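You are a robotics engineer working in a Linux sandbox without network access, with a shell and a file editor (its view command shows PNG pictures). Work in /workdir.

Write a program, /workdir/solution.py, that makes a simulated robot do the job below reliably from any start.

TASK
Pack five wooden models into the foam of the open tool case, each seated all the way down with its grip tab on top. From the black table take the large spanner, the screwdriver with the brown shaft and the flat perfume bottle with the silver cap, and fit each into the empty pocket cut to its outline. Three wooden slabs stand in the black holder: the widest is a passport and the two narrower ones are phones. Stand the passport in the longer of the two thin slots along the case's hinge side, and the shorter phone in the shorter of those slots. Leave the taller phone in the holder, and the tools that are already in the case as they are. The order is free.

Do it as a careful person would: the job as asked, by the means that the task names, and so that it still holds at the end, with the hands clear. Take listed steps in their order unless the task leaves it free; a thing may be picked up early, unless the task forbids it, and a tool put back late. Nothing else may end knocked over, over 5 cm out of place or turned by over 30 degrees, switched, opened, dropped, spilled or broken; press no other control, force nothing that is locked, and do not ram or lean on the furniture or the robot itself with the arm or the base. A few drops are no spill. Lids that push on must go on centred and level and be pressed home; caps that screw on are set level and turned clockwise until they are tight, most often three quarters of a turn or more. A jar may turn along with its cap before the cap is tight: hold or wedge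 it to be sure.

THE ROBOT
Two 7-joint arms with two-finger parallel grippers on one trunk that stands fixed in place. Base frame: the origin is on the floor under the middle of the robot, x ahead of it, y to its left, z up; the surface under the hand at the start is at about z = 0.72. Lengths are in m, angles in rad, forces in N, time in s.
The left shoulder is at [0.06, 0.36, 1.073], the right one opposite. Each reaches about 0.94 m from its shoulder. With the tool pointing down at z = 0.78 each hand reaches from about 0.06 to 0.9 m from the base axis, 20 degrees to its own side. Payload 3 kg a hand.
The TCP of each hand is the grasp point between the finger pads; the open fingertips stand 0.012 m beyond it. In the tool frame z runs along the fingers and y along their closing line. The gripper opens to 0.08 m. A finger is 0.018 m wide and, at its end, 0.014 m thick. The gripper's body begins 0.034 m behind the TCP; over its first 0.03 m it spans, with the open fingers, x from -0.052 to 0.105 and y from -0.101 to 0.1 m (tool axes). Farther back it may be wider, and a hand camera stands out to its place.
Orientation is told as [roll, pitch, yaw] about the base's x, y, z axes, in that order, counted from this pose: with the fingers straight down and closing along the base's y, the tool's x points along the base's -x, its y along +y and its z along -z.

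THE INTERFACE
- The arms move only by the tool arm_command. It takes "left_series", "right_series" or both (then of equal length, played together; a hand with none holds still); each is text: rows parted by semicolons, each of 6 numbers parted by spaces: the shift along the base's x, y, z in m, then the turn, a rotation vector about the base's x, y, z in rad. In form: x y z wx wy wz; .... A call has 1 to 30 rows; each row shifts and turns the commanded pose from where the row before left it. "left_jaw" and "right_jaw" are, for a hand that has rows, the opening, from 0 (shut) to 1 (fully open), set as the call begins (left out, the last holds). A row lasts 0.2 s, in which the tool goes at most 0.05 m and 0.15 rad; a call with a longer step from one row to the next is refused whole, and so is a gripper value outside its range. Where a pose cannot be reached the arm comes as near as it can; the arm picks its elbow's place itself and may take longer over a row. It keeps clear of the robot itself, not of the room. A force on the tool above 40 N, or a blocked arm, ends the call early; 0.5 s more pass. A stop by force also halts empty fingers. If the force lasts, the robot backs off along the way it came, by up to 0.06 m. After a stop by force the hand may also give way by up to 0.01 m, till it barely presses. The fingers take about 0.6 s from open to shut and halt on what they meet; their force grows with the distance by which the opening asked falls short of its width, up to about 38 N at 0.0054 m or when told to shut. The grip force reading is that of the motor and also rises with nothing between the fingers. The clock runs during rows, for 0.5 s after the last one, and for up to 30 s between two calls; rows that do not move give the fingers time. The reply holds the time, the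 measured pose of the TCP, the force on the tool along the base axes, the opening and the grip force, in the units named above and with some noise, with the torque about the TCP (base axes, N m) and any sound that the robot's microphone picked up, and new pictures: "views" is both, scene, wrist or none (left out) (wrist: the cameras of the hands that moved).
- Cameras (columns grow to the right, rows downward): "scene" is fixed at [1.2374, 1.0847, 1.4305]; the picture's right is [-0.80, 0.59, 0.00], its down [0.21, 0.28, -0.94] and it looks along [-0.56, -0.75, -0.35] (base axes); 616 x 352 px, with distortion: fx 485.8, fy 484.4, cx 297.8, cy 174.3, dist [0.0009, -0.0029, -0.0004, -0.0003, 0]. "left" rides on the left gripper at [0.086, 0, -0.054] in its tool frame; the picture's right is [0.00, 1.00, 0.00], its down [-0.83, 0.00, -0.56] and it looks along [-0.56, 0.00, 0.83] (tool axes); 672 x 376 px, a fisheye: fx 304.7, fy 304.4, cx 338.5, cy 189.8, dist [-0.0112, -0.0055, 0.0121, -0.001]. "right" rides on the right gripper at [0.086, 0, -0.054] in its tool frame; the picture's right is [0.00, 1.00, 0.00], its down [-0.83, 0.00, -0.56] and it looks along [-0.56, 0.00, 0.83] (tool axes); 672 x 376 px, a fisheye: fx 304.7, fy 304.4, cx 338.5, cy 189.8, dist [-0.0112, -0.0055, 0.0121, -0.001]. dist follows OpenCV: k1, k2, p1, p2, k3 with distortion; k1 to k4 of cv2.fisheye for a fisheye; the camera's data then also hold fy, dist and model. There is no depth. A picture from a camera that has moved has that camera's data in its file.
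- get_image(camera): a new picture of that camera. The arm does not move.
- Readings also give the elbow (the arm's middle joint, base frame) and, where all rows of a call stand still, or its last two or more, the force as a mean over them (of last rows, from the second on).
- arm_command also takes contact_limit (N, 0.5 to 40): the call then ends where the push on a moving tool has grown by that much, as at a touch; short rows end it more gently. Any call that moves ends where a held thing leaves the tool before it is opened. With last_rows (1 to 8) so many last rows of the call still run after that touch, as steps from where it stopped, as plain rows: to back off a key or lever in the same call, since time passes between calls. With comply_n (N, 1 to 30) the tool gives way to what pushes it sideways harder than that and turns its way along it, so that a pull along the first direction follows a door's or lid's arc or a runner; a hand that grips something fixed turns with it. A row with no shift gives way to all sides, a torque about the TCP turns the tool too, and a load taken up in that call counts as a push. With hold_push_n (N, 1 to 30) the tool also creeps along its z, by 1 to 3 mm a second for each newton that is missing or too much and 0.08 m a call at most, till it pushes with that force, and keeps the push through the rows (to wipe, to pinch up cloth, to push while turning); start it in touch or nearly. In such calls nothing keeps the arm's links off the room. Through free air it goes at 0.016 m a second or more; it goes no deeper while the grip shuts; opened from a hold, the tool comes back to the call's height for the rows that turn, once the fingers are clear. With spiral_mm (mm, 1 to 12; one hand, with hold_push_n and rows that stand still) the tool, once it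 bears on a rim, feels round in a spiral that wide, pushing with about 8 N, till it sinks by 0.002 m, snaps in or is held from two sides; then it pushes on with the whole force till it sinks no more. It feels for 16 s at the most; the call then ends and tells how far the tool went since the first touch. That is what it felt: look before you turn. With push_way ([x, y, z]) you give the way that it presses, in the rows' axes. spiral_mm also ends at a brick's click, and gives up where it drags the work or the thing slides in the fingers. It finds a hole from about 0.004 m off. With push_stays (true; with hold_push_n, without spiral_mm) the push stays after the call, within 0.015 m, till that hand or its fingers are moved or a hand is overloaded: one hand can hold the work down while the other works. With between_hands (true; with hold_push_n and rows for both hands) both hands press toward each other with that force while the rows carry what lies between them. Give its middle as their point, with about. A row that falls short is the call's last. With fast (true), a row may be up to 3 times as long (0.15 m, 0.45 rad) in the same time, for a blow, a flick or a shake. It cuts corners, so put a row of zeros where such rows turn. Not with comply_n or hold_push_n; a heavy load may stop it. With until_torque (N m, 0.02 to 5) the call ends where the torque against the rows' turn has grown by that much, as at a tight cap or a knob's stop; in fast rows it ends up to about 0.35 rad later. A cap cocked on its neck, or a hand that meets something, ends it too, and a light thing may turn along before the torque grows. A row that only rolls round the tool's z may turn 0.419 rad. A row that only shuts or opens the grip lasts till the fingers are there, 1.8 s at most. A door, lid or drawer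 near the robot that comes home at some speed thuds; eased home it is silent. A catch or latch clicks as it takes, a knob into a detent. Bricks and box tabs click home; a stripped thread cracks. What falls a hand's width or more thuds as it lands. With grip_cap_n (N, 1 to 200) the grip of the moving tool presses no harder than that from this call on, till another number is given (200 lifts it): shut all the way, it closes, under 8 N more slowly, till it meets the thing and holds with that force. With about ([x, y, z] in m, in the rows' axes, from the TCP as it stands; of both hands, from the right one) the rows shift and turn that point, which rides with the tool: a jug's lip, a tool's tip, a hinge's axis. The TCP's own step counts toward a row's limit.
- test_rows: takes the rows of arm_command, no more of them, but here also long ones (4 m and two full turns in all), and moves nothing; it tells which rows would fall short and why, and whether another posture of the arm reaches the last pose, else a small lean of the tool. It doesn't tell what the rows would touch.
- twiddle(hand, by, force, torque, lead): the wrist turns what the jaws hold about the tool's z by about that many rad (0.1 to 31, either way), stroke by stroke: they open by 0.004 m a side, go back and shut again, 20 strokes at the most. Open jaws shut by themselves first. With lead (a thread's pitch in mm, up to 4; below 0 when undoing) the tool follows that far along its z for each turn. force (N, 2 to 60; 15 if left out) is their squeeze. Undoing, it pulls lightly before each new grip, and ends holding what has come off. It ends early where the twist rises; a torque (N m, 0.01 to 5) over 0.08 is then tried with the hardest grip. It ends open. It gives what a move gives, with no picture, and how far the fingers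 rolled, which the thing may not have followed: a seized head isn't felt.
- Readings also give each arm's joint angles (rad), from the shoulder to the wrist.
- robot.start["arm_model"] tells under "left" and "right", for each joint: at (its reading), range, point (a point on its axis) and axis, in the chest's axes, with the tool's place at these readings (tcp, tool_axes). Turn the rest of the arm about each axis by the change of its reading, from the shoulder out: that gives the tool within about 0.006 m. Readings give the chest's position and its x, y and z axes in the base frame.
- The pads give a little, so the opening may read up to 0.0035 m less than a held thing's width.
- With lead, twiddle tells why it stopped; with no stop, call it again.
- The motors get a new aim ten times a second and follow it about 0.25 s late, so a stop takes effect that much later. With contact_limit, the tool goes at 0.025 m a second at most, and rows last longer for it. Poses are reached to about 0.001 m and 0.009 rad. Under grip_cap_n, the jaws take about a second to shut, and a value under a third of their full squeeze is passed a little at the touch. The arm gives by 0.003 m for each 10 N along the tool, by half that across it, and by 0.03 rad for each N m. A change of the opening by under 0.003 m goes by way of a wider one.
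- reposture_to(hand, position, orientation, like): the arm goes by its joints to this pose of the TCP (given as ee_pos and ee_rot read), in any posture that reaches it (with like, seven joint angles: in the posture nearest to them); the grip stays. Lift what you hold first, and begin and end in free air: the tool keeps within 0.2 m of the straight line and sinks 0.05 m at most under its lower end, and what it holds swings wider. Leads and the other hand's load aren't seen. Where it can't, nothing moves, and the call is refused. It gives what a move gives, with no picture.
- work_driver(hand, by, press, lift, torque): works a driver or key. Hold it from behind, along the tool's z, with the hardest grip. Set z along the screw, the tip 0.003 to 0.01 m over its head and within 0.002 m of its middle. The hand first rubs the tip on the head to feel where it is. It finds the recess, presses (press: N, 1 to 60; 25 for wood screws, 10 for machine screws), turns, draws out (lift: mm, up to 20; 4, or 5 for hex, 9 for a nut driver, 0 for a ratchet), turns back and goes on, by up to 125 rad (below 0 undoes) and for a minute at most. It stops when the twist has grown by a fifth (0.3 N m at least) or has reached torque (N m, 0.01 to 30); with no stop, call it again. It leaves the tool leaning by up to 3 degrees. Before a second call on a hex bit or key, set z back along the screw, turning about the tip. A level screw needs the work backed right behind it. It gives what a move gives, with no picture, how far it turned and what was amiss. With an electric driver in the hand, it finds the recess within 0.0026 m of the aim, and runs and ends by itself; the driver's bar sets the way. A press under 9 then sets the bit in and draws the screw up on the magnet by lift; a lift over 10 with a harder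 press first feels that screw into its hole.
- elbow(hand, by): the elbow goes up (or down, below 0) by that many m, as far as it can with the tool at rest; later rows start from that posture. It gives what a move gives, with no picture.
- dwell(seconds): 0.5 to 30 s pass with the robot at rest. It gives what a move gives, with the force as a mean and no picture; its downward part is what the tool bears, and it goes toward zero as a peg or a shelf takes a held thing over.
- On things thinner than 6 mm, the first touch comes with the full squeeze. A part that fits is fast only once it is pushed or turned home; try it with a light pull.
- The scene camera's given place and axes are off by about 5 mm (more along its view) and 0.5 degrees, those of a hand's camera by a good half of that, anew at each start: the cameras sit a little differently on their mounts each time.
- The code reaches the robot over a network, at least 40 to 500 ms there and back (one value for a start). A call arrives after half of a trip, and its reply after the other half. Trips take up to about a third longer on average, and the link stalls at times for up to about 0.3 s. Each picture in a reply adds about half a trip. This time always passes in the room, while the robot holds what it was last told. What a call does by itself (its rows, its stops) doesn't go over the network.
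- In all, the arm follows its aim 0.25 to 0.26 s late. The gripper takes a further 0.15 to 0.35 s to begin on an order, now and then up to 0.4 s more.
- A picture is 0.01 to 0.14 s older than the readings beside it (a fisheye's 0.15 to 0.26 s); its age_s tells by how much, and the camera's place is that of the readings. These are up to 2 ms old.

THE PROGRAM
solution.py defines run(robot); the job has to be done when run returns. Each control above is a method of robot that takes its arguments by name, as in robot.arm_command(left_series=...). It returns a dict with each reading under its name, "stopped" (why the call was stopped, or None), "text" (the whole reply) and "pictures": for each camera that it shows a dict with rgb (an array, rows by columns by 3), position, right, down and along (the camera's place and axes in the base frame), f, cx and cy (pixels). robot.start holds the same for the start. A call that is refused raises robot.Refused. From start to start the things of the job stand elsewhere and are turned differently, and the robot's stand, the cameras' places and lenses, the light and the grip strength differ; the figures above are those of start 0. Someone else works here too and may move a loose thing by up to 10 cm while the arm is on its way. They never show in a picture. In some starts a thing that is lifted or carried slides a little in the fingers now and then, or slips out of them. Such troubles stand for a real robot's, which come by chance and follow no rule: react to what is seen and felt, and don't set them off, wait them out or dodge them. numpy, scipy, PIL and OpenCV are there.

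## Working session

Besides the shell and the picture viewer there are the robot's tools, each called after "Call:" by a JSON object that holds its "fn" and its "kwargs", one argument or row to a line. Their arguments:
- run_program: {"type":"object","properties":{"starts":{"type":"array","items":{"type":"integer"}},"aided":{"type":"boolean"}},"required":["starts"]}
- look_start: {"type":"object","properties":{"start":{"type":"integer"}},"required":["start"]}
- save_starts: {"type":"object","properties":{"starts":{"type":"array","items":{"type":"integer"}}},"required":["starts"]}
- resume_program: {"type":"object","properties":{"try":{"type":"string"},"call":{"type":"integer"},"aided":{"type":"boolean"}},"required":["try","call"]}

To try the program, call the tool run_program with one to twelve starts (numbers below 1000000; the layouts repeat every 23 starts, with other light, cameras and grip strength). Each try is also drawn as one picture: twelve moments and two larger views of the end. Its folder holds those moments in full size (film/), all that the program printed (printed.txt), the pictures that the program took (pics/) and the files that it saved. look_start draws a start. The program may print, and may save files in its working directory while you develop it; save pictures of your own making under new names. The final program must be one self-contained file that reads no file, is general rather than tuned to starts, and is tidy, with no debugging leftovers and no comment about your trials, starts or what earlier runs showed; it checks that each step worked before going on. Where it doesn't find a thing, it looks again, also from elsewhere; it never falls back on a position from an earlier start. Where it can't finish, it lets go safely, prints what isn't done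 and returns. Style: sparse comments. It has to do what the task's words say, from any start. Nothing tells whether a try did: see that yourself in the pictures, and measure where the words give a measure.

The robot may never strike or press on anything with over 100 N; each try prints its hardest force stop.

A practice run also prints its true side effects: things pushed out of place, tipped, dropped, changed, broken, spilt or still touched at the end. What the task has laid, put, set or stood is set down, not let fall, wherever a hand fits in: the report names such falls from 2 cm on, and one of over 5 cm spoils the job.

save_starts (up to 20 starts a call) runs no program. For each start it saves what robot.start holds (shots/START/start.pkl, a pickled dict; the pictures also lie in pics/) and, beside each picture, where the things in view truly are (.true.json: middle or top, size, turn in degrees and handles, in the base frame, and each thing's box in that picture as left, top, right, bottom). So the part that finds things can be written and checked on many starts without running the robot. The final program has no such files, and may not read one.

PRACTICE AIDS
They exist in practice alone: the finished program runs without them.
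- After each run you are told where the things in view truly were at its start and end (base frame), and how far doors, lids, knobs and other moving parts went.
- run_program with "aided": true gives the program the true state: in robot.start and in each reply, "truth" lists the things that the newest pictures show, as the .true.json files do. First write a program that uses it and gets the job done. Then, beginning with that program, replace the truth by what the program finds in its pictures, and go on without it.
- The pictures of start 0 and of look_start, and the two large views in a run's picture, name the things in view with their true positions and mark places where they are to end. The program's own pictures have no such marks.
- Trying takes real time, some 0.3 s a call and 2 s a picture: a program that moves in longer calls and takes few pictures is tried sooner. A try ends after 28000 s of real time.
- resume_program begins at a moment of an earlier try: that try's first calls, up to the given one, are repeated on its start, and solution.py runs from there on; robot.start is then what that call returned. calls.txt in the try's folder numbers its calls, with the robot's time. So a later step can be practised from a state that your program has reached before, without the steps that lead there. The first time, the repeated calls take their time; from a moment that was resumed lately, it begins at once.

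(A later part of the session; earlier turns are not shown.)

```bash
cd /workdir && ls && ls src dev && wc -l src/*.py && diff -rq src src_v13; cat src/f_job.py
```

```text
bench.pkl
dev
pics
runs
shots
solution.py
src
src_v11
src_v13
src_v7
src_v9
start0
tab.py
dev:
aid.py
ba.py
ba2.py
ba3.py
ba4.py
base.py
bench.py
build.py
dg.sh
digest.py
drop.py
edit.py
exp1.py
fitshapes.py
foam.pkl
lib.py
mc.py
mkbench.py
mock.py
mont.py
plan_test.py
shapes_fit.py
slips.sh
t1.py
t10.py
t11.py
t12.py
t13.py
t14.py
t15.py
t16.py
t17.py
t18.py
t19.py
t2.py
t20.py
t21.py
t22.py
t23.py
t24.py
t25.py
t26.py
t27.py
t28.py
t29.py
t3.py
t30.py
t4.py
t5.py
t6.py
t7.py
t8.py
t9.py
vis0.py

src:
a_geometry.py
b_models.py
c_vision.py
d_arm.py
e_hand.py
f_job.py
  198 src/a_geometry.py
  162 src/b_models.py
  283 src/c_vision.py
  229 src/d_arm.py
   94 src/e_hand.py
  607 src/f_job.py
 1573 total


# ---------------------------------------------------------------- the job

HOVER = 0.06
CLEARANCE = 0.025
WIDE_REACH = (14, 8, 5, 3, 2, 2)
Plan = collections.namedtuple('Plan', 'arm hold width opening target')


def pick_of(costs, count):
    """Marks some of the possible choices: the cheapest, and as many again from among the rest."""
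    order = np.argsort(costs, axis=None)[:np.isfinite(costs).sum()]
    chosen = np.zeros(costs.shape, bool)
    chosen.flat[np.r_[order[:count // 2], np.random.default_rng(0).permutation(order[count // 2:])[:count // 2]]] = True
    return chosen


class Job:
    def __init__(self, robot):
        self.left, self.right = self.arms = Arm(robot, 'left'), Arm(robot, 'right')
        self.tall_phone = slab('tall phone', 70.8, 9.5, 156.5, 7, 41.3, 176.6)
        self.passport = slab('passport', 90.6, 11.6, 125.1, 0, 46.6, 146.7, placed(-198.2, -151.5, -85))
        self.phone = slab('short phone', 70.8, 9.5, 128.5, 7, 41.3, 148.6, placed(-91.9, -150.9, -110))
        self.spanner, self.screwdriver, self.bottle = spanner(), screwdriver(), bottle()
        self.to_pack = [self.bottle, self.passport, self.phone, self.screwdriver, self.spanner]
        self.models = [*self.to_pack, self.tall_phone]
        self.case = None
        self.holder = self.idle_arm = Boxes()
        self.holder_mark = self.spare_slot = None
        self.wary = True
        self.hold = None

    # ---- what is where

    def furniture(self):
        return (CASE + GLASS).at(self.case) + self.holder

    def things(self, without=None):
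        return sum((m.bulk.at(m.pose) for m in self.models if m.pose is not None and m is not without), Boxes())

    def obstacles(self, without=None):
        """While things are being looked for, this takes in all that could stand on the table."""
        return TABLE.grown(0.2 * Z * self.wary) + self.furniture() + self.things(without) + self.idle_arm

    def screens(self, without=None):
        """What hides things from a camera; the top of the foam is left open."""
        sunk = Boxes(CASE.frames[:1], CASE.halves[:1] - 5 * MM) + Boxes(CASE.frames[1:], CASE.halves[1:])
        return sunk.at(self.case) + self.things(without).grown(2 * MM)

    def missing(self):
        return [model for model in self.models if model.pose is None]

    def in_case(self, frame):
        x, y, z = origin(inverse(self.case) @ frame)
        return abs(x) < 0.33 and abs(y) < 0.25 and z > -0.15

    def in_holder(self, model, frame):
        return model.slab and frame[2, 2] > 0.9 and 0.01 < origin(frame)[2] - TABLE_Z < HOLDER_HEIGHT

    def packed(self, model):
        if model.pose is None or model.seat is None:
            return False
        offset = inverse(self.case @ model.seat) @ model.pose
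        return norm(origin(offset)) < 0.01 and abs(carry(offset, model.points) - model.points)[:, 2].max() < 5 * MM

    def sunk(self, model, frame):
        """How deep a model at this pose stands in the foam or the holder."""
        lowest = min(carry(frame, model.points), key=lambda point: point[2])
        if self.in_holder(model, frame) or self.holder.distance(lowest) < -5 * MM:
            return TABLE_Z + HOLDER_HEIGHT - lowest[2]
        return max(FOAM_Z - lowest[2], 0) if self.in_case(pose(lowest)) else 0

    # ---- going and looking

    def travel(self, arm, goal, look=False):
        found = arm.kinematics.route(arm.joints, arm.tool, goal, arm.opening, self.obstacles())
        if found:
            arm.move(found[0][1:], look=look)
        return bool(found)

    def other(self, arm):
        return self.left if arm is self.right else self.right

    def activate(self, arm):
        other = self.other(arm)
        self.idle_arm = other.kinematics.boxes(other.joints)

    def go_to(self, arm, goal):
        """Takes the empty hand to a pose, if need be after a short step that frees it."""
        self.activate(arm)
        with contextlib.suppress(Setback):
            if norm(difference(arm.tool, goal)) < 0.02 or self.travel(arm, goal):
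                return
        for offset, upright in itertools.product(((0, 0, 60), (-80, 0, 60), (80, 0, 60), (0, 0, 150), (-150, 0, 100)), (0, 1)):
            start = pose(origin(arm.tool), Z * (heading(arm.tool[:, 1:]) - np.pi / 2)) @ DOWN if upright else arm.tool
            step = shifted(start, np.multiply(offset, MM))
            joints = arm.kinematics.line(arm.joints, [arm.tool, step], arm.opening, self.obstacles(), play=-0.02, margin=-5 * MM)
            if joints is not None and arm.kinematics.route(joints, step, goal, arm.opening, self.obstacles(), tries=2):
                with contextlib.suppress(Setback):
                    arm.move([step], 0.02)
                    if self.travel(arm, goal):
                        return
        raise Setback(f'the {arm.side} arm has no way out')

    def make_room(self, arm):
        self.go_to(self.other(arm), self.other(arm).parking)
        self.activate(arm)

    def look_at(self, arm, target, distance, yaw, slant=0):
        """A view of the target from about this distance, yaw and angle to the vertical, or None."""
        options = np.array(list(itertools.product((1, 1.2, 1.45), (0, -20, 20, -45, 45), range(-30, 31, 10))))
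        tools = facing((yaw + options[:, 1]) * DEG, options[:, 2] * DEG)
        sight = tools[:, :3, :3] @ unit(LENS_AXES @ (0, -0.12, 1))
        eyes = target - sight * distance * options[:, :1]
        tools[:, :3, 3] = eyes - tools[:, :3, :3] @ LENS_PLACE
        joints, play = arm.kinematics.posture(tools)
        obstacles, screens = self.obstacles(), self.screens()
        room = np.minimum(arm.kinematics.room(joints, obstacles), hand_room(tools, arm.opening, obstacles + TRUNK, fine=False))
        cost = 2 * options[:, 0] + abs(options[:, 1]) / 40 - 4 * np.cos(np.arccos(-sight[:, 2]) - slant * DEG)
        able = [k for k in np.argsort(cost) if play[k] > 0.2 and room[k] > 0.025
                and not screens.hide(eyes[k], (target + 0.06 * unit(eyes[k] - target))[None])[0]]
        for k in able[:4]:
            if self.travel(arm, tools[k], look=True):
                return arm.view()

    def views_of(self, arm, target, *wishes):
        self.make_room(arm)
        views = [self.look_at(arm, np.asarray(target, float), distance, arm.outward * yaw, *slant)
                 for distance, yaw, *slant in wishes]
        return [view for view in views if view]

    def spot(self, x, y, z):
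        """A place given by x and y in the case's frame, at the height z."""
        return carry(self.case, np.array([(x, y, z - FOAM_Z)]))[0]

    # ---- finding

    def find_the_case(self):
        self.case = find_case([arm.view() for arm in self.arms])
        for arm, yaw in itertools.product(self.arms, (-0.4, 0.8, -0.4)):
            if self.case is None:
                self.case = find_case([arm.move([arm.tool @ turn(Z, yaw)], look=True)])
        if self.case is None:
            raise Setback('the case is not in sight')

    def calibrate(self, arm):
        """Fits the case and the camera's mount to views of the foam from several sides."""
        middle = self.spot(-0.17, 0.03 if arm is self.left else -0.06, FOAM_Z)
        views = self.views_of(arm, middle, (0.3, 0), (0.2, -130), (0.2, -70), (0.18, -10), (0.2, 50))
        for _ in range(2):
            fit = Fit(views, FOAM, self.case, (20, 20, 0.3, 0.02, 0.02, 3), screens=self.things(), calibrate=True,
                      reaches=WIDE_REACH) if len(views) > 1 else None
            if fit and fit.match > 0.4:
                self.case = arm.case = fit.pose
                colours = np.concatenate([view.sample(view.rgb, carry(self.case, FOAM.edges[:, :3])) for view in views])
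                arm.camera.green_gain, arm.camera.blue_gain = np.median(colours[:, :1] / (colours[:, 1:] + 0.1), 0).tolist()
                return
            arm.camera.mount = Camera().mount
            views += self.views_of(arm, middle, (0.26, -40), (0.26, 20))
            found = find_case(views) if views else None
            self.case = self.case if found is None else found
        raise Setback(f'the {arm.side} camera cannot make out the foam')

    def track_case(self, arm, view):
        """Updates the case from a view of its foam, and follows it with all that lies in it if it has been shifted."""
        screens = self.things().grown(4 * MM)
        fit = Fit([view], FOAM, arm.case, (1, 1, 0.1, 0.01, 0.01, 0.2), screens=screens, reaches=(5, 3, 2, 2))
        if fit.count < 60:
            return
        if fit.match < 0.4:
            found = find_case([view])
            fit = Fit([view], FOAM, arm.case if found is None else found, (10, 10, 0.1, 0.01, 0.01, 2), screens=screens,
                      reaches=WIDE_REACH)
            if fit.match < 0.65 or fit.count < 150:
                return
            shift = fit.pose @ inverse(arm.case)
            for model in filter(self.packed, self.to_pack):
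                model.pose = shift @ model.pose
            for either in self.arms:
                either.case = shift @ either.case
        self.case = arm.case = fit.pose

    def refine(self, model, views, guess, slack, **options):
        screens = self.screens(model)
        if self.in_holder(model, guess):
            screens += HOLDER_SLOT.at(pose(origin(guess) * (1, 1, 0) + TABLE_Z * Z, Z * heading(guess)))
        else:
            screens += self.holder.grown(-3 * MM)
        return Fit(views, model, guess, slack, **{'pivot': pose(origin(guess), Z * heading(guess)), 'screens': screens, **options})

    def at_rest(self, model, views, guess, reaches=(8, 5, 3, 2, 2)):
        """The fit of a model that rests in the same attitude as the guess."""
        slack = (8, 8, 0.2, 2, 0.2, 5) if model.slab and guess[2, 2] > 0.9 else (8, 8, 0.2, 0.1, 0.1, 5)
        return self.refine(model, views, guess, slack, reaches=reaches)

    def upright_fits(self, model, views, region, height):
        guesses = [self.case @ model.seat] if height == FOAM_Z and model.seat is not None else []
        if height == TABLE_Z or not model.slab:
            rest = pose((HOLDER_FLOOR_Z if model.slab else height) * Z)
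            guesses += candidates(model, functools.partial(woodiness, views, self.screens()), region, rest)
        fits = [self.at_rest(model, views, guess) for guess in guesses if self.vacant(model, guess)]
        best = max(fits, key=lambda fit: fit.score, default=None)
        if best and 0.3 < best.score < 0.85:
            fits += [self.at_rest(model, views, guess) for guess in model.lookalikes(best.pose)]
        return fits

    def fallen_fits(self, model, views, middle):
        guesses = silhouette_poses(model, views, self.things().grown(4 * MM), (TABLE + self.furniture()).grown(-3 * MM), middle)

        def fit(guess):
            return self.refine(model, views, guess, (10, 10, 10, 8, 8, 8), pivot=pose(middle), reaches=WIDE_REACH)

        best = max(map(fit, guesses), key=lambda found: found.score)
        return [best, *map(fit, model.flips(best.pose))]

    def recognise(self, views, region, height):
        """Searches a region (x0, x1, y0, y1) of a surface for the missing models; the best fits claim their places first."""
        def claim(least):
            for score, frame, model in sorted(found, key=lambda entry: -entry[0]):
                if model.pose is None and score > least and self.vacant(model, frame):
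                    model.pose = frame

        found = [(fit.score + 0.1, fit.pose, model) for model in self.missing() if views
                 for fit in self.upright_fits(model, views, region, height)]
        claim(0.9)
        fallen = [model for model in self.to_pack if model.pose is None and model.leads]
        if fallen and len(views) > 1:
            for middle in stray_wood(views, self.screens(), self.things().grown(4 * MM), self.furniture(), region, height):
                found += [(fit.score, fit.pose, model) for model in fallen for fit in self.fallen_fits(model, views, middle)]
        claim(0.7 if fallen else 0.6)

    def vacant(self, model, frame):
        return np.mean(self.things(model).distance(carry(frame, model.points)) < 3 * MM) < 0.2

    def survey(self):
        """Looks over the table in front of the case, and then over the foam, until every model is found."""
        x, y, _ = origin(self.case)
        views = []
        for distance, yaws in ((0.42, (0, -70)), (0.38, (50, -120))):
            if self.missing():
                for arm, stations in ((self.right, (-0.12,)), (self.left, (0.14, 0.45))):
                    if arm.case is None:
                        self.calibrate(arm)
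                    for station in stations:
                        views += self.views_of(arm, self.spot(-0.5, station, TABLE_Z + 0.03), *((distance, yaw) for yaw in yaws))
                self.recognise(views, (x - 0.78, x - 0.05, y - 0.45, y + 0.95), TABLE_Z)
            if self.missing():
                views_of_foam = self.views_of(self.left, self.spot(-0.14, 0, FOAM_Z), *((0.33, yaw) for yaw in yaws))
                self.recognise(views_of_foam, (x - 0.34, x + 0.2, y - 0.26, y + 0.26), FOAM_Z)

    def search(self):
        """Looks for the missing models, first where they were last known to be."""
        for arm in self.arms:
            if origin(arm.tool)[2] < 1.05:
                self.go_to(arm, arm.ready)
        self.wary = True
        try:
            for model in self.missing():
                for lead in model.leads:
                    if model.pose is None:
                        height = FOAM_Z if self.in_case(pose((*lead[:2], FOAM_Z))) else TABLE_Z
                        arm = min(self.arms, key=lambda arm: norm(lead - arm.kinematics.points[0]))
                        views = self.views_of(arm, (*lead[:2], height + 0.04), (0.36, 0, 30), (0.34, -80, 25), (0.34, 70, 25))
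                        self.recognise(views, np.repeat(lead[:2], 2) + (-0.26, 0.26, -0.26, 0.26), height)
            self.survey()
        finally:
            self.wary = False
        self.track_holder()

    def lose(self, model, *leads):
        """Marks a model as missing, together with the unpacked ones near it, which may have been moved as well."""
        place = origin(model.pose)
< truncated lines 359-403 >
...ng the model to its seat, best first; then plans to bring it to each group of stages."""
        others = self.obstacles(without=model)

        def strain(frame, among=True):
            return grips.strain(self.arms, frame, self.sunk(model, frame) + CLEARANCE, others + model.bulk.at(frame), among)

        stretch = [[norm(origin(model.pose) - arm.kinematics.points[0])] for arm in self.arms]
        pick = strain(model.pose) + grips.costs + 2 * np.array(stretch)
        eyes, screens = carry(model.pose @ grips.holds, LENS_PLACE[None])[:, 0], self.screens(model)
        marks = carry(model.pose, np.random.default_rng(0).permutation(model.points))
        pick += 3 * np.mean([screens.hide(mark, eyes) for mark in marks[self.holder.distance(marks) > 0][:12]], 0)
        failed = np.zeros(pick.shape)
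        for failure in model.failures:
            failed[self.arms.index(failure.arm)] += norm(difference(failure.hold, grips.holds)[:, 3:]) < 0.3
        pick += np.where(failed < 2, failed, np.inf)
        finish = None
        for places in filter(None, itertools.chain([self.turned_too(model, self.case @ model.seat)], stages)):
            useful = True
            if len(places) > 2:
                blocked = np.where(hand_room(places[0] @ grips.holds, WIDE, TABLE) > 0, 0, np.inf)
                useful = pick_of(pick + blocked, 70) | pick_of(finish + blocked, 40)
            costs = np.array([strain(place, useful) for place in places])
            if finish is not None:
                costs += (costs + finish).min((1, 2), keepdims=True) + 3
            totals = pick + costs
            for _ in range(10):
                place, arm, grip = np.unravel_index(totals.argmin(), totals.shape)
                if totals[place, arm, grip] < np.inf:
                    hold = grips.holds[grip]
                    yield Plan(self.arms[arm], hold, grips.widths[grip], grips.openings[grip], inverse(self.case) @ places[place])
                    totals[:, arm] += norm(difference(hold, grips.holds)[:, 3:]) < 0.2
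                    totals[place] += 0.5
                    totals[place, arm, grip] = np.inf
            finish = np.minimum(np.inf if finish is None else finish, costs.min(0) + grips.costs)

    def way_in(self, arm, joints, start, grasp, opening):
        """A route through the air to near a grasp, from where the hand goes straight down or along its fingers."""
        obstacles = self.obstacles()
        for height, back in itertools.product((HOVER, 0.13, 0.2), (Z, -grasp[:3, 2])):
            above = shifted(grasp, height * back)
            if hand_room(spread([grasp, above], 0.01, 1), opening, obstacles).min() > 0:
                route = arm.kinematics.route(joints, start, above, opening, obstacles, tries=2)
                there = arm.kinematics.line(route[1], [above, grasp], opening, obstacles) if route else None
                if there is not None:
                    return [*route[0][1:], shifted(grasp, HOVER * back)], there, back

    def way_out(self, arm, joints, model, frame, hold, opening, target, held=False):
        """The straight moves that free a held model, and the route from there to above its target."""
        grasp, goal = frame @ hold, target @ hold
        above = shifted(goal, (self.sunk(model, target) + CLEARANCE) * Z)
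        load, obstacles = carry(inverse(hold), model.points), self.obstacles(model)
        beside = self.furniture() + self.things(model)
        sunk = self.sunk(model, frame)
        slides = [np.zeros(3)] + [length * turn(Z, k * np.pi / 4)[:3, 0] for length in (0.02, 0.05, 0.09, 0.14) for k in range(8)]
        least = sunk + CLEARANCE
        heights = [h for h in (FOAM_Z + 0.045 - carry(frame, model.points)[:, 2].min(), 0.13, 0.07) if h > least] + [least]
        margin, play, tries = (-1.5 * MM, 0.02, 12) if held else (0, 0.1, 4)
        for slide, height in itertools.product(slides, heights):
            clear = (sunk + (0.012 if sunk else 0.005)) * Z
            moves = [shifted(grasp, offset) for offset in (0 * Z, clear, clear + slide, height * Z + slide)]
            gaps = beside.distance(carry(spread(moves[1:], 0.01, 1), load)).min(1)
            if gaps.min() < min(8 * MM, gaps[0] - MM) or gaps[-1] < 6 * MM:
                continue
            free = arm.kinematics.line(joints, moves, opening, obstacles, play / 2, margin)
            if free is None:
                continue
            route = arm.kinematics.route(free, moves[-1], above, opening, obstacles, load, play, tries=2 + held)
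            if route and arm.kinematics.line(route[1], [above, goal], opening, obstacles, play / 2, margin) is not None:
                return moves[1:], route[0]
            tries -= 1
            if not tries:
                return None

    def choose(self, model):
        self.idle_arm = Boxes()
        usual, every = Grips(tab_grips(model)), Grips([*tab_grips(model), *other_grips(model)])
        for plan in itertools.chain(self.plans(model, usual), self.plans(model, every, self.stages(model))):
            arm, other = plan.arm, self.other(plan.arm)
            self.idle_arm = other.kinematics.boxes(other.parking_joints)
            way = self.way_in(arm, arm.ready_joints, arm.ready, model.pose @ plan.hold, plan.opening)
            way = way and self.way_out(arm, way[1], model, model.pose, plan.hold, plan.opening, arm.case @ plan.target)
            self.idle_arm = Boxes()
            if way:
                return plan
        if model.failures:
            model.failures = []
            return self.choose(model)

    # ---- picking and placing

    def approach(self, model, plan):
        """Brings the open hand near the model and checks that it is still there; gives the way back from it."""
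        arm = plan.arm
        self.make_room(arm)
        self.go_to(arm, arm.ready)
        arm.straighten()
        arm.open(plan.opening)
        way = self.way_in(arm, arm.joints, arm.tool, model.pose @ plan.hold, plan.opening)
        if not way:
            raise Setback(f'there is no way to the {model.name}')
        view = arm.move(way[0], look=True)
        guesses = [model.pose, *model.lookalikes(model.pose)]
        fit = best_fit((self.at_rest(model, [view], guess, WIDE_REACH) for guess in guesses), 0.85)
        if fit.match < (0.45 if model.rechecked else 0.65):
            self.lose(model)
            raise Setback(f'the {model.name} is not where it was')
        turned = norm(difference(model.pose, fit.pose)[3:])
        model.pose, model.rechecked = fit.pose, False
        if turned > 0.5:
            raise Setback(f'the {model.name} is turned otherwise')
        return way[2]

    def grasp(self, model, plan, back):
        arm, grasp = plan.arm, model.pose @ plan.hold
        above = shifted(grasp, HOVER * back)
        if arm.kinematics.line(arm.joints, [arm.tool, above, grasp], plan.opening, self.obstacles(), margin=-MM) is None:
            raise Setback(f'the way to the {model.name} is not free')
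        arm.move([above, shifted(grasp, 0.03 * back)], 0.015)
        if not arm.feel(grasp):
            arm.align(grasp, MM)
            arm.open(0)
        if arm.grips(plan.width):
            self.hold = inverse(model.pose) @ arm.tool
            if self.in_hand(model, plan, arm.look()):
                return
        arm.open(plan.opening)
        arm.move([above], 0.015)
        model.failures.append(plan)
        self.lose(model)
        raise Setback(f'the fingers missed the {model.name}')

    def in_hand(self, model, plan, view):
        """Updates where the hand is on the held model; tells whether the view agrees that it is held."""
        model.pose = view.tool @ inverse(self.hold)
        slack = np.array((3, 0.7, 3, 0.7, 4, 0.7) if plan.width < 0.02 else (2, 0.7, 3, 1.5, 4, 3))

        def fits(*slips):
            for pitch, along, down in itertools.product(*slips):
                slip = shifted(view.tool, -down * MM * Z) @ placed(along, 0, 0) @ turn(Y, pitch * DEG) @ inverse(view.tool)
                yield self.refine(model, [view], slip @ model.pose, slack, pivot=view.tool, reaches=WIDE_REACH)

        if self.sunk(model, model.pose) > 0.04:
            fit = self.refine(model, [view], model.pose, slack / 2, pivot=view.tool)
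            return fit.match > 0.4 or fit.count < 25
        fit = best_fit(fits((0, -6, 6), (0, -6, 6), (0, 7)), 0.8)
        if fit.match < 0.55:
            fit = best_fit(itertools.chain([fit], fits(np.outer(range(18, 91, 12), (-1, 1)).flat, [0], (0, 7))), 0.7)
        if fit.match > 0.4:
            model.pose, self.hold = fit.pose, inverse(fit.pose) @ view.tool
        return fit.match > 0.4 or fit.count < 25

    def bring(self, model, plan, target):
        """Carries the held model to above its target and looks there; plans anew if it swings in the fingers."""
        arm = plan.arm
        for attempt in range(3):
            hold = self.hold
            ways = self.way_out(arm, arm.joints, model, arm.tool @ inverse(hold), hold, plan.opening, arm.case @ target, held=True)
            if not ways:
                raise Setback(f'the {model.name} cannot be carried in this grip')
            view = arm.move(ways[0], 0.015, look=plan.width > 0.009)
            if view:
                self.in_hand(model, plan, view)
            if norm(difference(hold, self.hold)[3:]) < 0.12:
                return arm.move(ways[1][1:], 0.03, 0.12, look=True)
        raise Setback(f'the {model.name} keeps swinging in the fingers')

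    def deliver(self, model, plan, target):
        """Carries the held model to a pose given in the case's frame, and lowers it until it rests there."""
        arm = plan.arm
        sunk = self.sunk(model, arm.case @ target)

        def aim(view, nudge):
            for _ in range(3):
                self.in_hand(model, plan, view)
                if self.in_case(arm.case @ target):
                    self.track_case(arm, view)
                goal = arm.case @ target @ placed(*nudge, 0) @ self.hold
                miss = difference(arm.tool, goal)
                if norm(miss[:2]) < 0.025 and norm(miss[3:]) < 0.15:
                    return goal, shifted(goal, (sunk + 7 * MM) * Z)
                view = self.bring(model, plan, target)
            raise Setback(f'the {model.name} cannot be lined up with its place')

        view = self.bring(model, plan, target)
        for nudge in ((0, 0), (0, 0), (0, 2), (0, -2), (2, 0), (-2, 0)):
            goal, entry = aim(view, nudge)
            level = shifted(entry, (origin(arm.tool) - origin(entry))[2].clip(0) * Z)
            goal, entry = aim(arm.move([level, entry], 0.01, 0.04, look=True), nudge)
            arm.align(entry, 0.5 * MM)
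            touched = arm.feel(shifted(goal, 6 * MM * Z), overshoot=18 * MM)
            if not arm.grips(plan.width):
                raise Setback(f'the {model.name} left the fingers')
            short = (origin(arm.tool) - origin(goal))[2]
            if touched and short < 9 * MM:
                return
            view = arm.move([shifted(arm.tool, (sunk - short + 0.02) * Z)], 0.01, look=True)
            if any(nudge) and short < sunk - 0.02:
                break
        raise Setback(f'the {model.name} does not go down into its place')

    def release(self, model, plan, expected):
        """Lets go, withdraws and checks how the model lies."""
        arm = plan.arm
        arm.open(plan.opening)
        model.pose = expected
        fit = self.at_rest(model, [arm.move([shifted(arm.tool, 0.045 * Z)], 0.015, look=True)], expected, WIDE_REACH)
        if fit.match > 0.5:
            model.pose = fit.pose
        else:
            self.lose(model)

    def abandon(self, model, plan, source):
        """After a setback, puts a model that is still held back where it came from, or else down where it is."""
        arm = plan.arm
        if arm.grips(plan.width):
                self.deliver(model, plan, inverse(arm.case) @ source)
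                return self.release(model, plan, source)
        if arm.grips(plan.width):
            arm.feel(shifted(arm.tool, (TABLE_Z - origin(arm.tool)[2]) * Z))
        arm.open(plan.opening)
        model.pose = arm.tool @ inverse(self.hold)
        self.lose(model, origin(source))

    def transfer(self, model, plan):
        source = None
        try:
            self.grasp(model, plan, self.approach(model, plan))
            source = model.pose
            self.deliver(model, plan, plan.target)
        except Exception:
            if model.pose is not None and (source is None or plan.arm.grips(plan.width)):
                model.failures.append(plan)
            if source is not None:
                self.abandon(model, plan, source)
            raise
        self.release(model, plan, plan.arm.case @ plan.target)

    def pack(self, model):
        """Makes a few attempts to pack a model; gives the last thing that went wrong."""
        trouble = None
        for _ in range(5):
            try:
                if model.pose is None:
                    self.search()
                if model.pose is None:
                    return f'the {model.name} was not found'
                if not self.packed(model):
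                    plan = self.choose(model)
                    if plan is None:
                        return f'no grip serves to move the {model.name}'
                    self.transfer(model, plan)
            except Exception as setback:
                trouble = str(setback)
        return trouble

    def inspect(self):
        """Checks that the packed models still lie in their seats."""
        arm = min(self.arms, key=lambda arm: norm(origin(arm.tool) - origin(self.case)))
        views = self.views_of(arm, self.spot(-0.16, 0, FOAM_Z), (0.33, 0))
        for view in views:
            self.track_case(arm, view)
            for model in filter(self.packed, self.to_pack):
                fit = self.at_rest(model, [view], model.pose)
                if fit.count > 40 and fit.match < 0.4:
                    self.lose(model)

    def run(self):
        troubles = {}
        try:
            self.find_the_case()
            self.search()
            for _ in range(4):
                troubles = {model: self.pack(model) for model in self.to_pack}
                with contextlib.suppress(Setback):
                    self.inspect()
                if all(map(self.packed, self.to_pack)):
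                    break
        except Exception as setback:
            troubles = dict.fromkeys(self.to_pack, str(setback))
        for arm in self.arms if self.case is not None else []:
            with contextlib.suppress(Setback):
                self.go_to(arm, arm.parking)
        for model in self.to_pack:
            if not self.packed(model):
                print(f'Not done: the {model.name} is not packed ({troubles[model] or "it does not lie in its seat"}).')


def run(robot):
    Job(robot).run()
```

```bash
cd /workdir && cat src/d_arm.py src/e_hand.py
```

```text
# ---------------------------------------------------------------- planning

DOWN = turn(Y, np.pi)
WIDE = 0.08
TRAVEL_MARGIN = 18 * MM


def facing(yaw, tilt):
    """Tool orientation; at yaw 0 the camera is nearest the robot, and a positive tilt points the fingers away from it."""
    return turn(Z, yaw) @ turn(Y, -np.asarray(tilt, float)) @ DOWN


def spread(poses, step, angle):
    """Poses at even steps along straight lines through the given ones, without the first."""
    poses = np.asarray(poses)
    legs = difference(poses[:-1], poses[1:])
    reached = np.r_[0, np.cumsum(np.maximum(norm(legs[:, :3]) / step, norm(legs[:, 3:]) / angle) + 1e-9)]
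    places = np.linspace(0, reached[-1], int(reached[-1] * 0.999) + 2)[1:]
    leg = np.clip(np.searchsorted(reached, places) - 1, 0, len(legs) - 1)
    part = legs[leg] * ((places - reached[leg]) / np.diff(reached)[leg])[:, None]
    result = pose(rotvec=part[:, 3:]) @ poses[leg]
    result[:, :3, 3] = origin(poses[leg]) + part[:, :3]
    return result


def sweep(start, end, positions, shares, long_way):
    """Poses that turn from start to end about the vertical, the short or the long way round."""
    yaw = (heading(end[..., 1:]) - heading(start[..., 1:]) + np.pi) % (2 * np.pi) - np.pi
    lean = rotvec(turn(Z, -yaw) @ end @ inverse(start))
    yaw = yaw - np.where(yaw > 0, 2, -2) * np.pi * long_way
    poses = turn(Z, shares * yaw[..., None]) @ pose(rotvec=shares[..., None] * lean[..., None, :]) @ start
    poses[..., :3, 3] = positions
    return poses


@functools.cache
def hand_points(opening, fine):
    gripper = gripper_boxes(opening)
    fingers = Boxes(gripper.frames[:6], gripper.halves[:6])
    body = Boxes(gripper.frames[6:], gripper.halves[6:]) + FITTINGS
    return fingers.skin(8 * MM if fine else 30 * MM), body.skin(14 * MM if fine else 32 * MM)


def hand_room(tools, opening, obstacles, fine=True, margin=0.0):
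    """The room to spare round the hand. In fine work the fingers need little of it."""
    fingers, body = (obstacles.distance(carry(tools, points)).min(-1) for points in hand_points(round(opening, 3), fine))
    return np.minimum((fingers - 2 * MM - margin) * (8 if fine else 1), body - 6 * MM)


class Kinematics:
    """One arm as its controller moves it: along straight lines, with the least joint motion."""

    def __init__(self, model, chest):
        self.rest = np.array(model['at'])
        self.low, self.high = np.transpose(model['range'])
        self.low[3] = 0.6
        self.axes = unit(np.array(model['axis']) @ chest[:3, :3].T)
        self.points = carry(chest, np.array(model['point']))
        self.twists = np.zeros((7, 4, 4))
        self.twists[:, :3, :3] = np.cross(np.eye(3), self.axes[:, None])
        self.twists[:, :3, 3] = np.cross(self.points, self.axes)
        self.home = pose(model['tcp'])
        self.home[:3, :3] = Rotation.from_matrix(np.transpose(model['tool_axes'])).as_matrix()
        self.home = chest @ self.home
        shoulder, upper, elbow, wrist, flange = self.points[[1, 2, 3, 5, 6]]
        forearm = self.axes[4] * np.sign(self.axes[4] @ (wrist - elbow))
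        side, back = self.axes[5], -self.home[:3, 2]
        balls = [(2, shoulder + s * (upper - shoulder), 0.075) for s in (0.45, 0.75)]
        balls += [(2, elbow + s * self.axes[3], 0.075) for s in (-0.045, 0.045)]
        balls += [(4, wrist - s * forearm, 0.064) for s in (0.38, 0.33, 0.28, 0.23)]
        balls += [(4, wrist - s * forearm + t * side, r) for s, t, r in
                  ((0.18, 0.04, 0.056), (0.13, 0.075, 0.042), (0.095, 0.085, 0.04), (0.055, 0.09, 0.042), (0, 0.08, 0.055))]
        balls += [(5, wrist + s * side, 0.055) for s in (0, 0.04)]
        balls += [(5, flange + s * back, 0.05) for s in (0.06, 0.09, 0.12, 0.148)]
        self.ball_links, self.balls, self.radii = (np.array(column) for column in zip(*balls))

    def links(self, joints):
        angles = (joints - self.rest)[..., None, None]
        steps = np.eye(4) + np.sin(angles) * self.twists + (1 - np.cos(angles)) * (self.twists @ self.twists)
        return np.stack(list(itertools.accumulate(np.moveaxis(steps, -3, 0), np.matmul)), -3)

    def ball_places(self, joints):
        return carry(self.links(joints)[..., self.ball_links, :, :], self.balls[:, None])[..., 0, :]

    def boxes(self, joints):
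        links = Boxes(pose(self.ball_places(joints)), np.outer(self.radii, (1, 1, 1)))
        return links + Boxes.spanning((-52, 110, -102, 102, -145, 12)).at(self.links(joints)[6] @ self.home)

    def room(self, joints, obstacles):
        places = self.ball_places(joints)
        gaps = obstacles.distance(places)
        gaps[..., 8:] = np.minimum(gaps[..., 8:], TRUNK.distance(places[..., 8:, :]) - 8 * MM)
        return (gaps - self.radii - 6 * MM).min(-1)

    def follow(self, joints, ways, upright=False):
        """The joints along each way (ways by steps), and how far they stay from their limits."""
        joints = np.broadcast_to(joints, (len(ways), 7))
        free = np.arange(7) != 2 if upright else np.ones(7)
        trace, misses = [], []
        for goals in np.moveaxis(ways, 1, 0):
            joints = joints * free
            for _ in range(3):
                links = self.links(joints)
                tool = links[:, 6] @ self.home
                axes = (links[..., :3, :3] @ self.axes[..., None])[..., 0] * free[:, None]
                levers = origin(tool)[:, None] - carry(links, self.points[:, None])[..., 0, :]
                jacobian = np.concatenate([np.cross(axes, levers), axes], -1)
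                error = difference(tool, goals)
                gram = np.swapaxes(jacobian, 1, 2) @ jacobian + 1e-4 * np.eye(6)
                step = (jacobian @ np.linalg.solve(gram, error[..., None]))[..., 0]
                joints = joints + step / np.maximum(1, abs(step).max(1, keepdims=True) / 0.4)
            trace.append(joints)
            misses.append(norm(error))
        trace = np.stack(trace, 1)
        play = np.minimum(trace - self.low, (self.high - trace) * (1, 1, 1, 2, 1, 1, 1)).min(-1)
        return trace, np.where(np.stack(misses, 1) < 0.02, play, -1)

    def posture(self, tools):
        """The joints that reach each pose with the elbow up, and their play."""
        shares = np.linspace(0, 1, 9)[1:]
        both = np.concatenate([tools, tools])
        positions = origin(self.home) + shares[:, None] * (origin(both) - origin(self.home))[:, None]
        ways = sweep(self.home, both, positions, shares, np.arange(len(both)) >= len(tools))
        trace, play = self.follow(self.rest, ways, upright=True)
        best = play[:, -1].reshape(2, -1).argmax(0) * len(tools) + np.arange(len(tools))
        return trace[best, -1], play[best, -1]

    def line(self, joints, poses, opening, obstacles, play=0.03, margin=0.0):
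        """The joints at the end of straight moves through these poses, if the arm and the hand can make them."""
        way = spread(poses, 0.01, 0.05)
        (trace,), (plays,) = self.follow(joints, way[None])
        room = np.minimum(self.room(trace, obstacles), hand_room(way, opening, obstacles + TRUNK, margin=margin))
        if plays.min() > play and room.min() > margin:
            return trace[-1]

    def route(self, joints, start, end, opening, obstacles, load=np.zeros((0, 3)), play=0.1, tries=3):
        """A clear way through the air and the joints at its end, or None. The load's points are in the tool's frame."""
        a, b = origin(start), origin(end)
        random = np.random.default_rng(0)
        for attempt in range(tries):
            if attempt:
                count = 60
                middle = (a + b) / 2 + random.normal(0, 0.12, (count, 3)) - 0.05 * X
                middle[:, 2] = max(a[2], b[2]) + random.uniform(-0.03, 0.2, count)
                rise, share = random.uniform(-0.3, 1.3, (2, count, 1)).clip(0, 1), random.uniform(-0.3, 1.3, count).clip(0, 1)
            else:
                height, rise = np.array(list(itertools.product((0, 0.04, 0.09, 0.15), (0, 0.6, 1)))).T
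                middle = np.c_[np.tile((a + b)[:2] / 2, (len(height), 1)), max(a[2], b[2]) + height]
                middle[0] = (a + b) / 2
                rise, share = np.array([rise, rise])[..., None], np.full(len(height), 0.5)
            ends = [p + Z * r * np.maximum(middle[:, 2:] - p[2], 0) for p, r in zip((a, b), rise)]
            places = np.stack(np.broadcast_arrays(a, ends[0], middle, ends[1], b), 1)
            knots = np.dstack([places, np.stack(np.broadcast_arrays(0, 0, share, 1, 1), 1)])
            knots, long_way = np.concatenate([knots, knots]), np.arange(2 * len(knots)) >= len(knots)
            angle = norm(difference(start, end)[3:])
            legs = np.diff(knots, axis=1)
            legs[..., 3] *= 0.15 * np.where(long_way, 2 * np.pi - angle, angle)[:, None]
            reached = np.cumsum(np.c_[np.zeros(len(knots)), norm(legs) + 1e-9], 1)
            dense = np.array([[np.interp(np.linspace(0, r[-1], 41), r, column) for column in k.T] for r, k in zip(reached, knots)])
            ways = sweep(start, end, np.swapaxes(dense[:, :3], 1, 2), dense[:, 3], long_way)
            trace, plays = self.follow(joints, ways)
            able = np.flatnonzero((plays.min(1) > np.minimum(play, plays[:, 0] - 0.02)) & (plays[:, -1] > play))
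            if not len(able):
                continue
            ways, trace, length = ways[able], trace[able], reached[able, -1]
            room = np.minimum(self.room(trace, obstacles), hand_room(ways, opening, obstacles + TRUNK, fine=False))
            if len(load):
                room = np.minimum(room, (obstacles + TRUNK).distance(carry(ways, load)).min(-1))
            gone = np.linspace(0, 1, 41) * length[:, None]
            needed = np.minimum(room[:, :1] + 0.15 * gone, room[:, -1:].clip(4 * MM) + 0.15 * gone[:, ::-1]) - 3 * MM
            cost = length + 3 * (0.05 - room[:, 4:-4].min(1)).clip(0) + 0.1 * abs(trace[:, -1, 2])
            cost[(room < np.minimum(needed, TRAVEL_MARGIN)).any(1)] = np.inf
            if cost.min() < np.inf:
                return ways[cost.argmin()], trace[cost.argmin(), -1]


def tab_grips(model):
    """Grips from above on the tab: across it or by its ends, with the hand leaning about the closing line."""
    length, thickness, height = np.ptp(model.tab, axis=1)
    for quarter, tilt, slide, shallow in itertools.product(range(4), np.arange(-45, 46, 5) * DEG, (0, -1, 1), (0, 1)):
        by_ends, depth = quarter % 2, height - (4 + 4 * shallow) * MM
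        if not (by_ends and slide):
            hold = facing(quarter * np.pi / 2, tilt)
            middle = np.r_[model.tab[:2].mean(1) + (slide * (length / 2 - 12 * MM), 0), model.height - depth / 2]
            rise = 12 * MM * np.cos(tilt) + 9 * MM * abs(np.sin(tilt)) - depth / 2
            hold[:3, 3] = middle + hold[:3, 2] * rise / hold[2, 2]
            yield hold, length if by_ends else thickness, 1.5 * by_ends + 0.5 * abs(slide) + 0.6 * shallow


def other_grips(model):
    """Grips from all sides, for a model that lies awkwardly; the fingers reach as deep as a surface under it allows."""
    for line, width, places in model.pinches:
        for place, sign, angle in itertools.product(np.multiply(places, MM), (1, -1), np.arange(0, 360, 10) * DEG):
            hold = pose(place)
            ahead = turn(line, angle)[:3, :3] @ np.roll(line, 1)
            hold[:3, :3] = np.transpose([np.cross(sign * line, ahead), sign * line, ahead])
            tools = model.rests @ hold
            tools = tools[tools[:, 2, 2] < -0.3]
            short = (2.5 * MM + 9 * MM * abs(tools[:, 2, 0]) - origin(tools)[:, 2]) / -tools[:, 2, 2] + 12 * MM
            for back in np.unique(np.ceil(np.r_[0, short[short < 18 * MM].clip(0)] / MM)):
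                yield hold @ placed(0, 0, -back), width * MM, 2.5 + back / 8 + norm(np.cross(place - model.middle, line)) / 0.05


class Grips:
    """Ways to hold a model, as poses of the tool in its frame."""

    def __init__(self, rows):
        self.holds, self.widths, self.costs = (np.array(column) for column in zip(*rows))
        self.openings = np.minimum(self.widths + np.where(self.widths > 0.02, 16, 24) * MM, WIDE).round(3)

    def strain(self, arms, frame, rise, obstacles, among=True):
        """By arm and grip, how awkward it is to hold the model at this pose and to lift it; infinite if impossible."""
        tools = frame @ self.holds
        among = np.broadcast_to(among, (len(arms), len(tools))) & (tools[:, 2, 2] < 0.05)
        spare, cost = np.zeros(len(tools)), np.full(among.shape, np.inf)
        for opening in np.unique(self.openings[among.any(0)]):
            chosen = among.any(0) & (self.openings == opening)
            spare[chosen] = hand_room(tools[chosen], opening, obstacles + TRUNK)
        for arm, row, chosen in zip(arms, cost, among & (spare > 0)):
            if chosen.any():
                joints, play = arm.kinematics.posture(tools[chosen])
                lifted, lifted_play = arm.kinematics.follow(joints, shifted(tools[chosen], rise * Z)[:, None].repeat(2, 1))
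                play = np.minimum(play, lifted_play[:, -1])
                room = np.minimum(arm.kinematics.room(np.stack([joints, lifted[:, -1]]), obstacles).min(0), spare[chosen])
                tight = 2 * (1 - room / 0.016).clip(0) ** 2 + 2 * (1 - play / 0.45).clip(0) + 3 * (1 + tools[chosen, 2, 2])
                row[chosen] = np.where((room > 0) & (play > 0.12), tight, np.inf)
        return cost


# ---------------------------------------------------------------- moving

SETTLE = 3


class Setback(Exception):
    """A step did not work out."""


class Arm:
    """One arm of the robot, with its gripper and camera."""

    def __init__(self, robot, side):
        self.robot, self.side = robot, side
        chest = pose(robot.start['chest position'])
        chest[:3, :3] = Rotation.from_matrix(np.transpose(robot.start['chest axes'])).as_matrix()
        self.kinematics = Kinematics(robot.start['arm_model'][side], chest)
        self.outward = 1 if side == 'left' else -1
        self.parking = pose((0.33, 0.56 * self.outward, 1.22)) @ DOWN
        self.ready = pose((0.41, 0.24 * self.outward, 1.2)) @ DOWN
        self.parking_joints, self.ready_joints = self.kinematics.posture(np.array([self.parking, self.ready]))[0]
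        self.camera = Camera()
        self.case = None
        self.opening = WIDE
        self.read(robot.start)

    def read(self, reply):
        self.reply = reply
        self.tool = pose(reply[self.side + '_ee_pos'], Rotation.from_euler('xyz', reply[self.side + '_ee_rot']).as_rotvec()) @ DOWN
        self.joints = np.array(reply[self.side + '_joint angles'])
        self.width = reply[self.side + '_width']

    def call(self, control, **arguments):
        try:
            self.read(control(**arguments))
        except self.robot.Refused as refusal:
            raise Setback(f'the {self.side} arm refused: {refusal}') from None

    def command(self, rows, **options):
        series = ';'.join(' '.join(f'{value:.6f}' for value in row) for row in rows)
        self.call(self.robot.arm_command, **{self.side + '_series': series}, **options)

    def move(self, poses, step=0.04, angle=0.13, look=False):
        way = [self.tool, *spread([self.tool, *poses], step, angle)]
        way = np.array(way + way[-1:] * (SETTLE if look else 0))
        for first in range(0, len(way) - 1, 30):
            part = way[first:first + 31]
            views = 'wrist' if look and first + 31 >= len(way) else 'none'
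            self.command(difference(part[:-1], part[1:]), views=views)
            miss = difference(self.tool, part[-1])
            if self.reply['stopped'] or norm(miss[:3]) > 0.012 or norm(miss[3:]) > 0.06:
                raise Setback(self.reply['stopped'] or f'the {self.side} arm fell short')
        return self.view() if look else None

    def feel(self, goal, overshoot=0.0):
        """Moves straight to the goal and then slowly lower; tells whether a touch ended the move."""
        way = [self.tool, *spread([self.tool, goal], 4.5 * MM, 0.03)]
        way = np.array(way + [shifted(goal, -depth * Z) for depth in np.arange(0, overshoot, 1.5 * MM) + 1.5 * MM])
        for first in range(0, len(way) - 1, 30):
            part = way[first:first + 31]
            self.command(difference(part[:-1], part[1:]), contact_limit=5)
            if self.reply['stopped']:
                return True
        return False

    def align(self, goal, tolerance):
        for _ in range(3):
            miss = difference(self.tool, goal)
            if norm(miss[:3]) < tolerance and norm(miss[3:]) < 8 * tolerance:
                return
            self.move([goal], 0.01, 0.04)

    def straighten(self):
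        """At the ready pose, brings back an elbow that has wandered."""
        if abs(self.joints - self.ready_joints).max() > 0.15:
            self.call(self.robot.reposture_to, hand=self.side, position=origin(self.ready).tolist(), orientation=[0, 0, 0],
                      like=self.ready_joints.tolist())

    def open(self, opening):
        if opening != self.opening:
            self.command(np.zeros((1, 6)), **{self.side + '_jaw': opening / WIDE})
            self.opening = opening

    def grips(self, width):
        return self.opening == 0 and abs(self.width + 0.5 * MM - width) < 2.5 * MM

    def view(self):
        return View(self.reply['pictures'][self.side], self.tool, self.width, self.camera)

    def look(self):
        self.command(np.zeros((1, 6)), views='wrist')
        return self.view()
```

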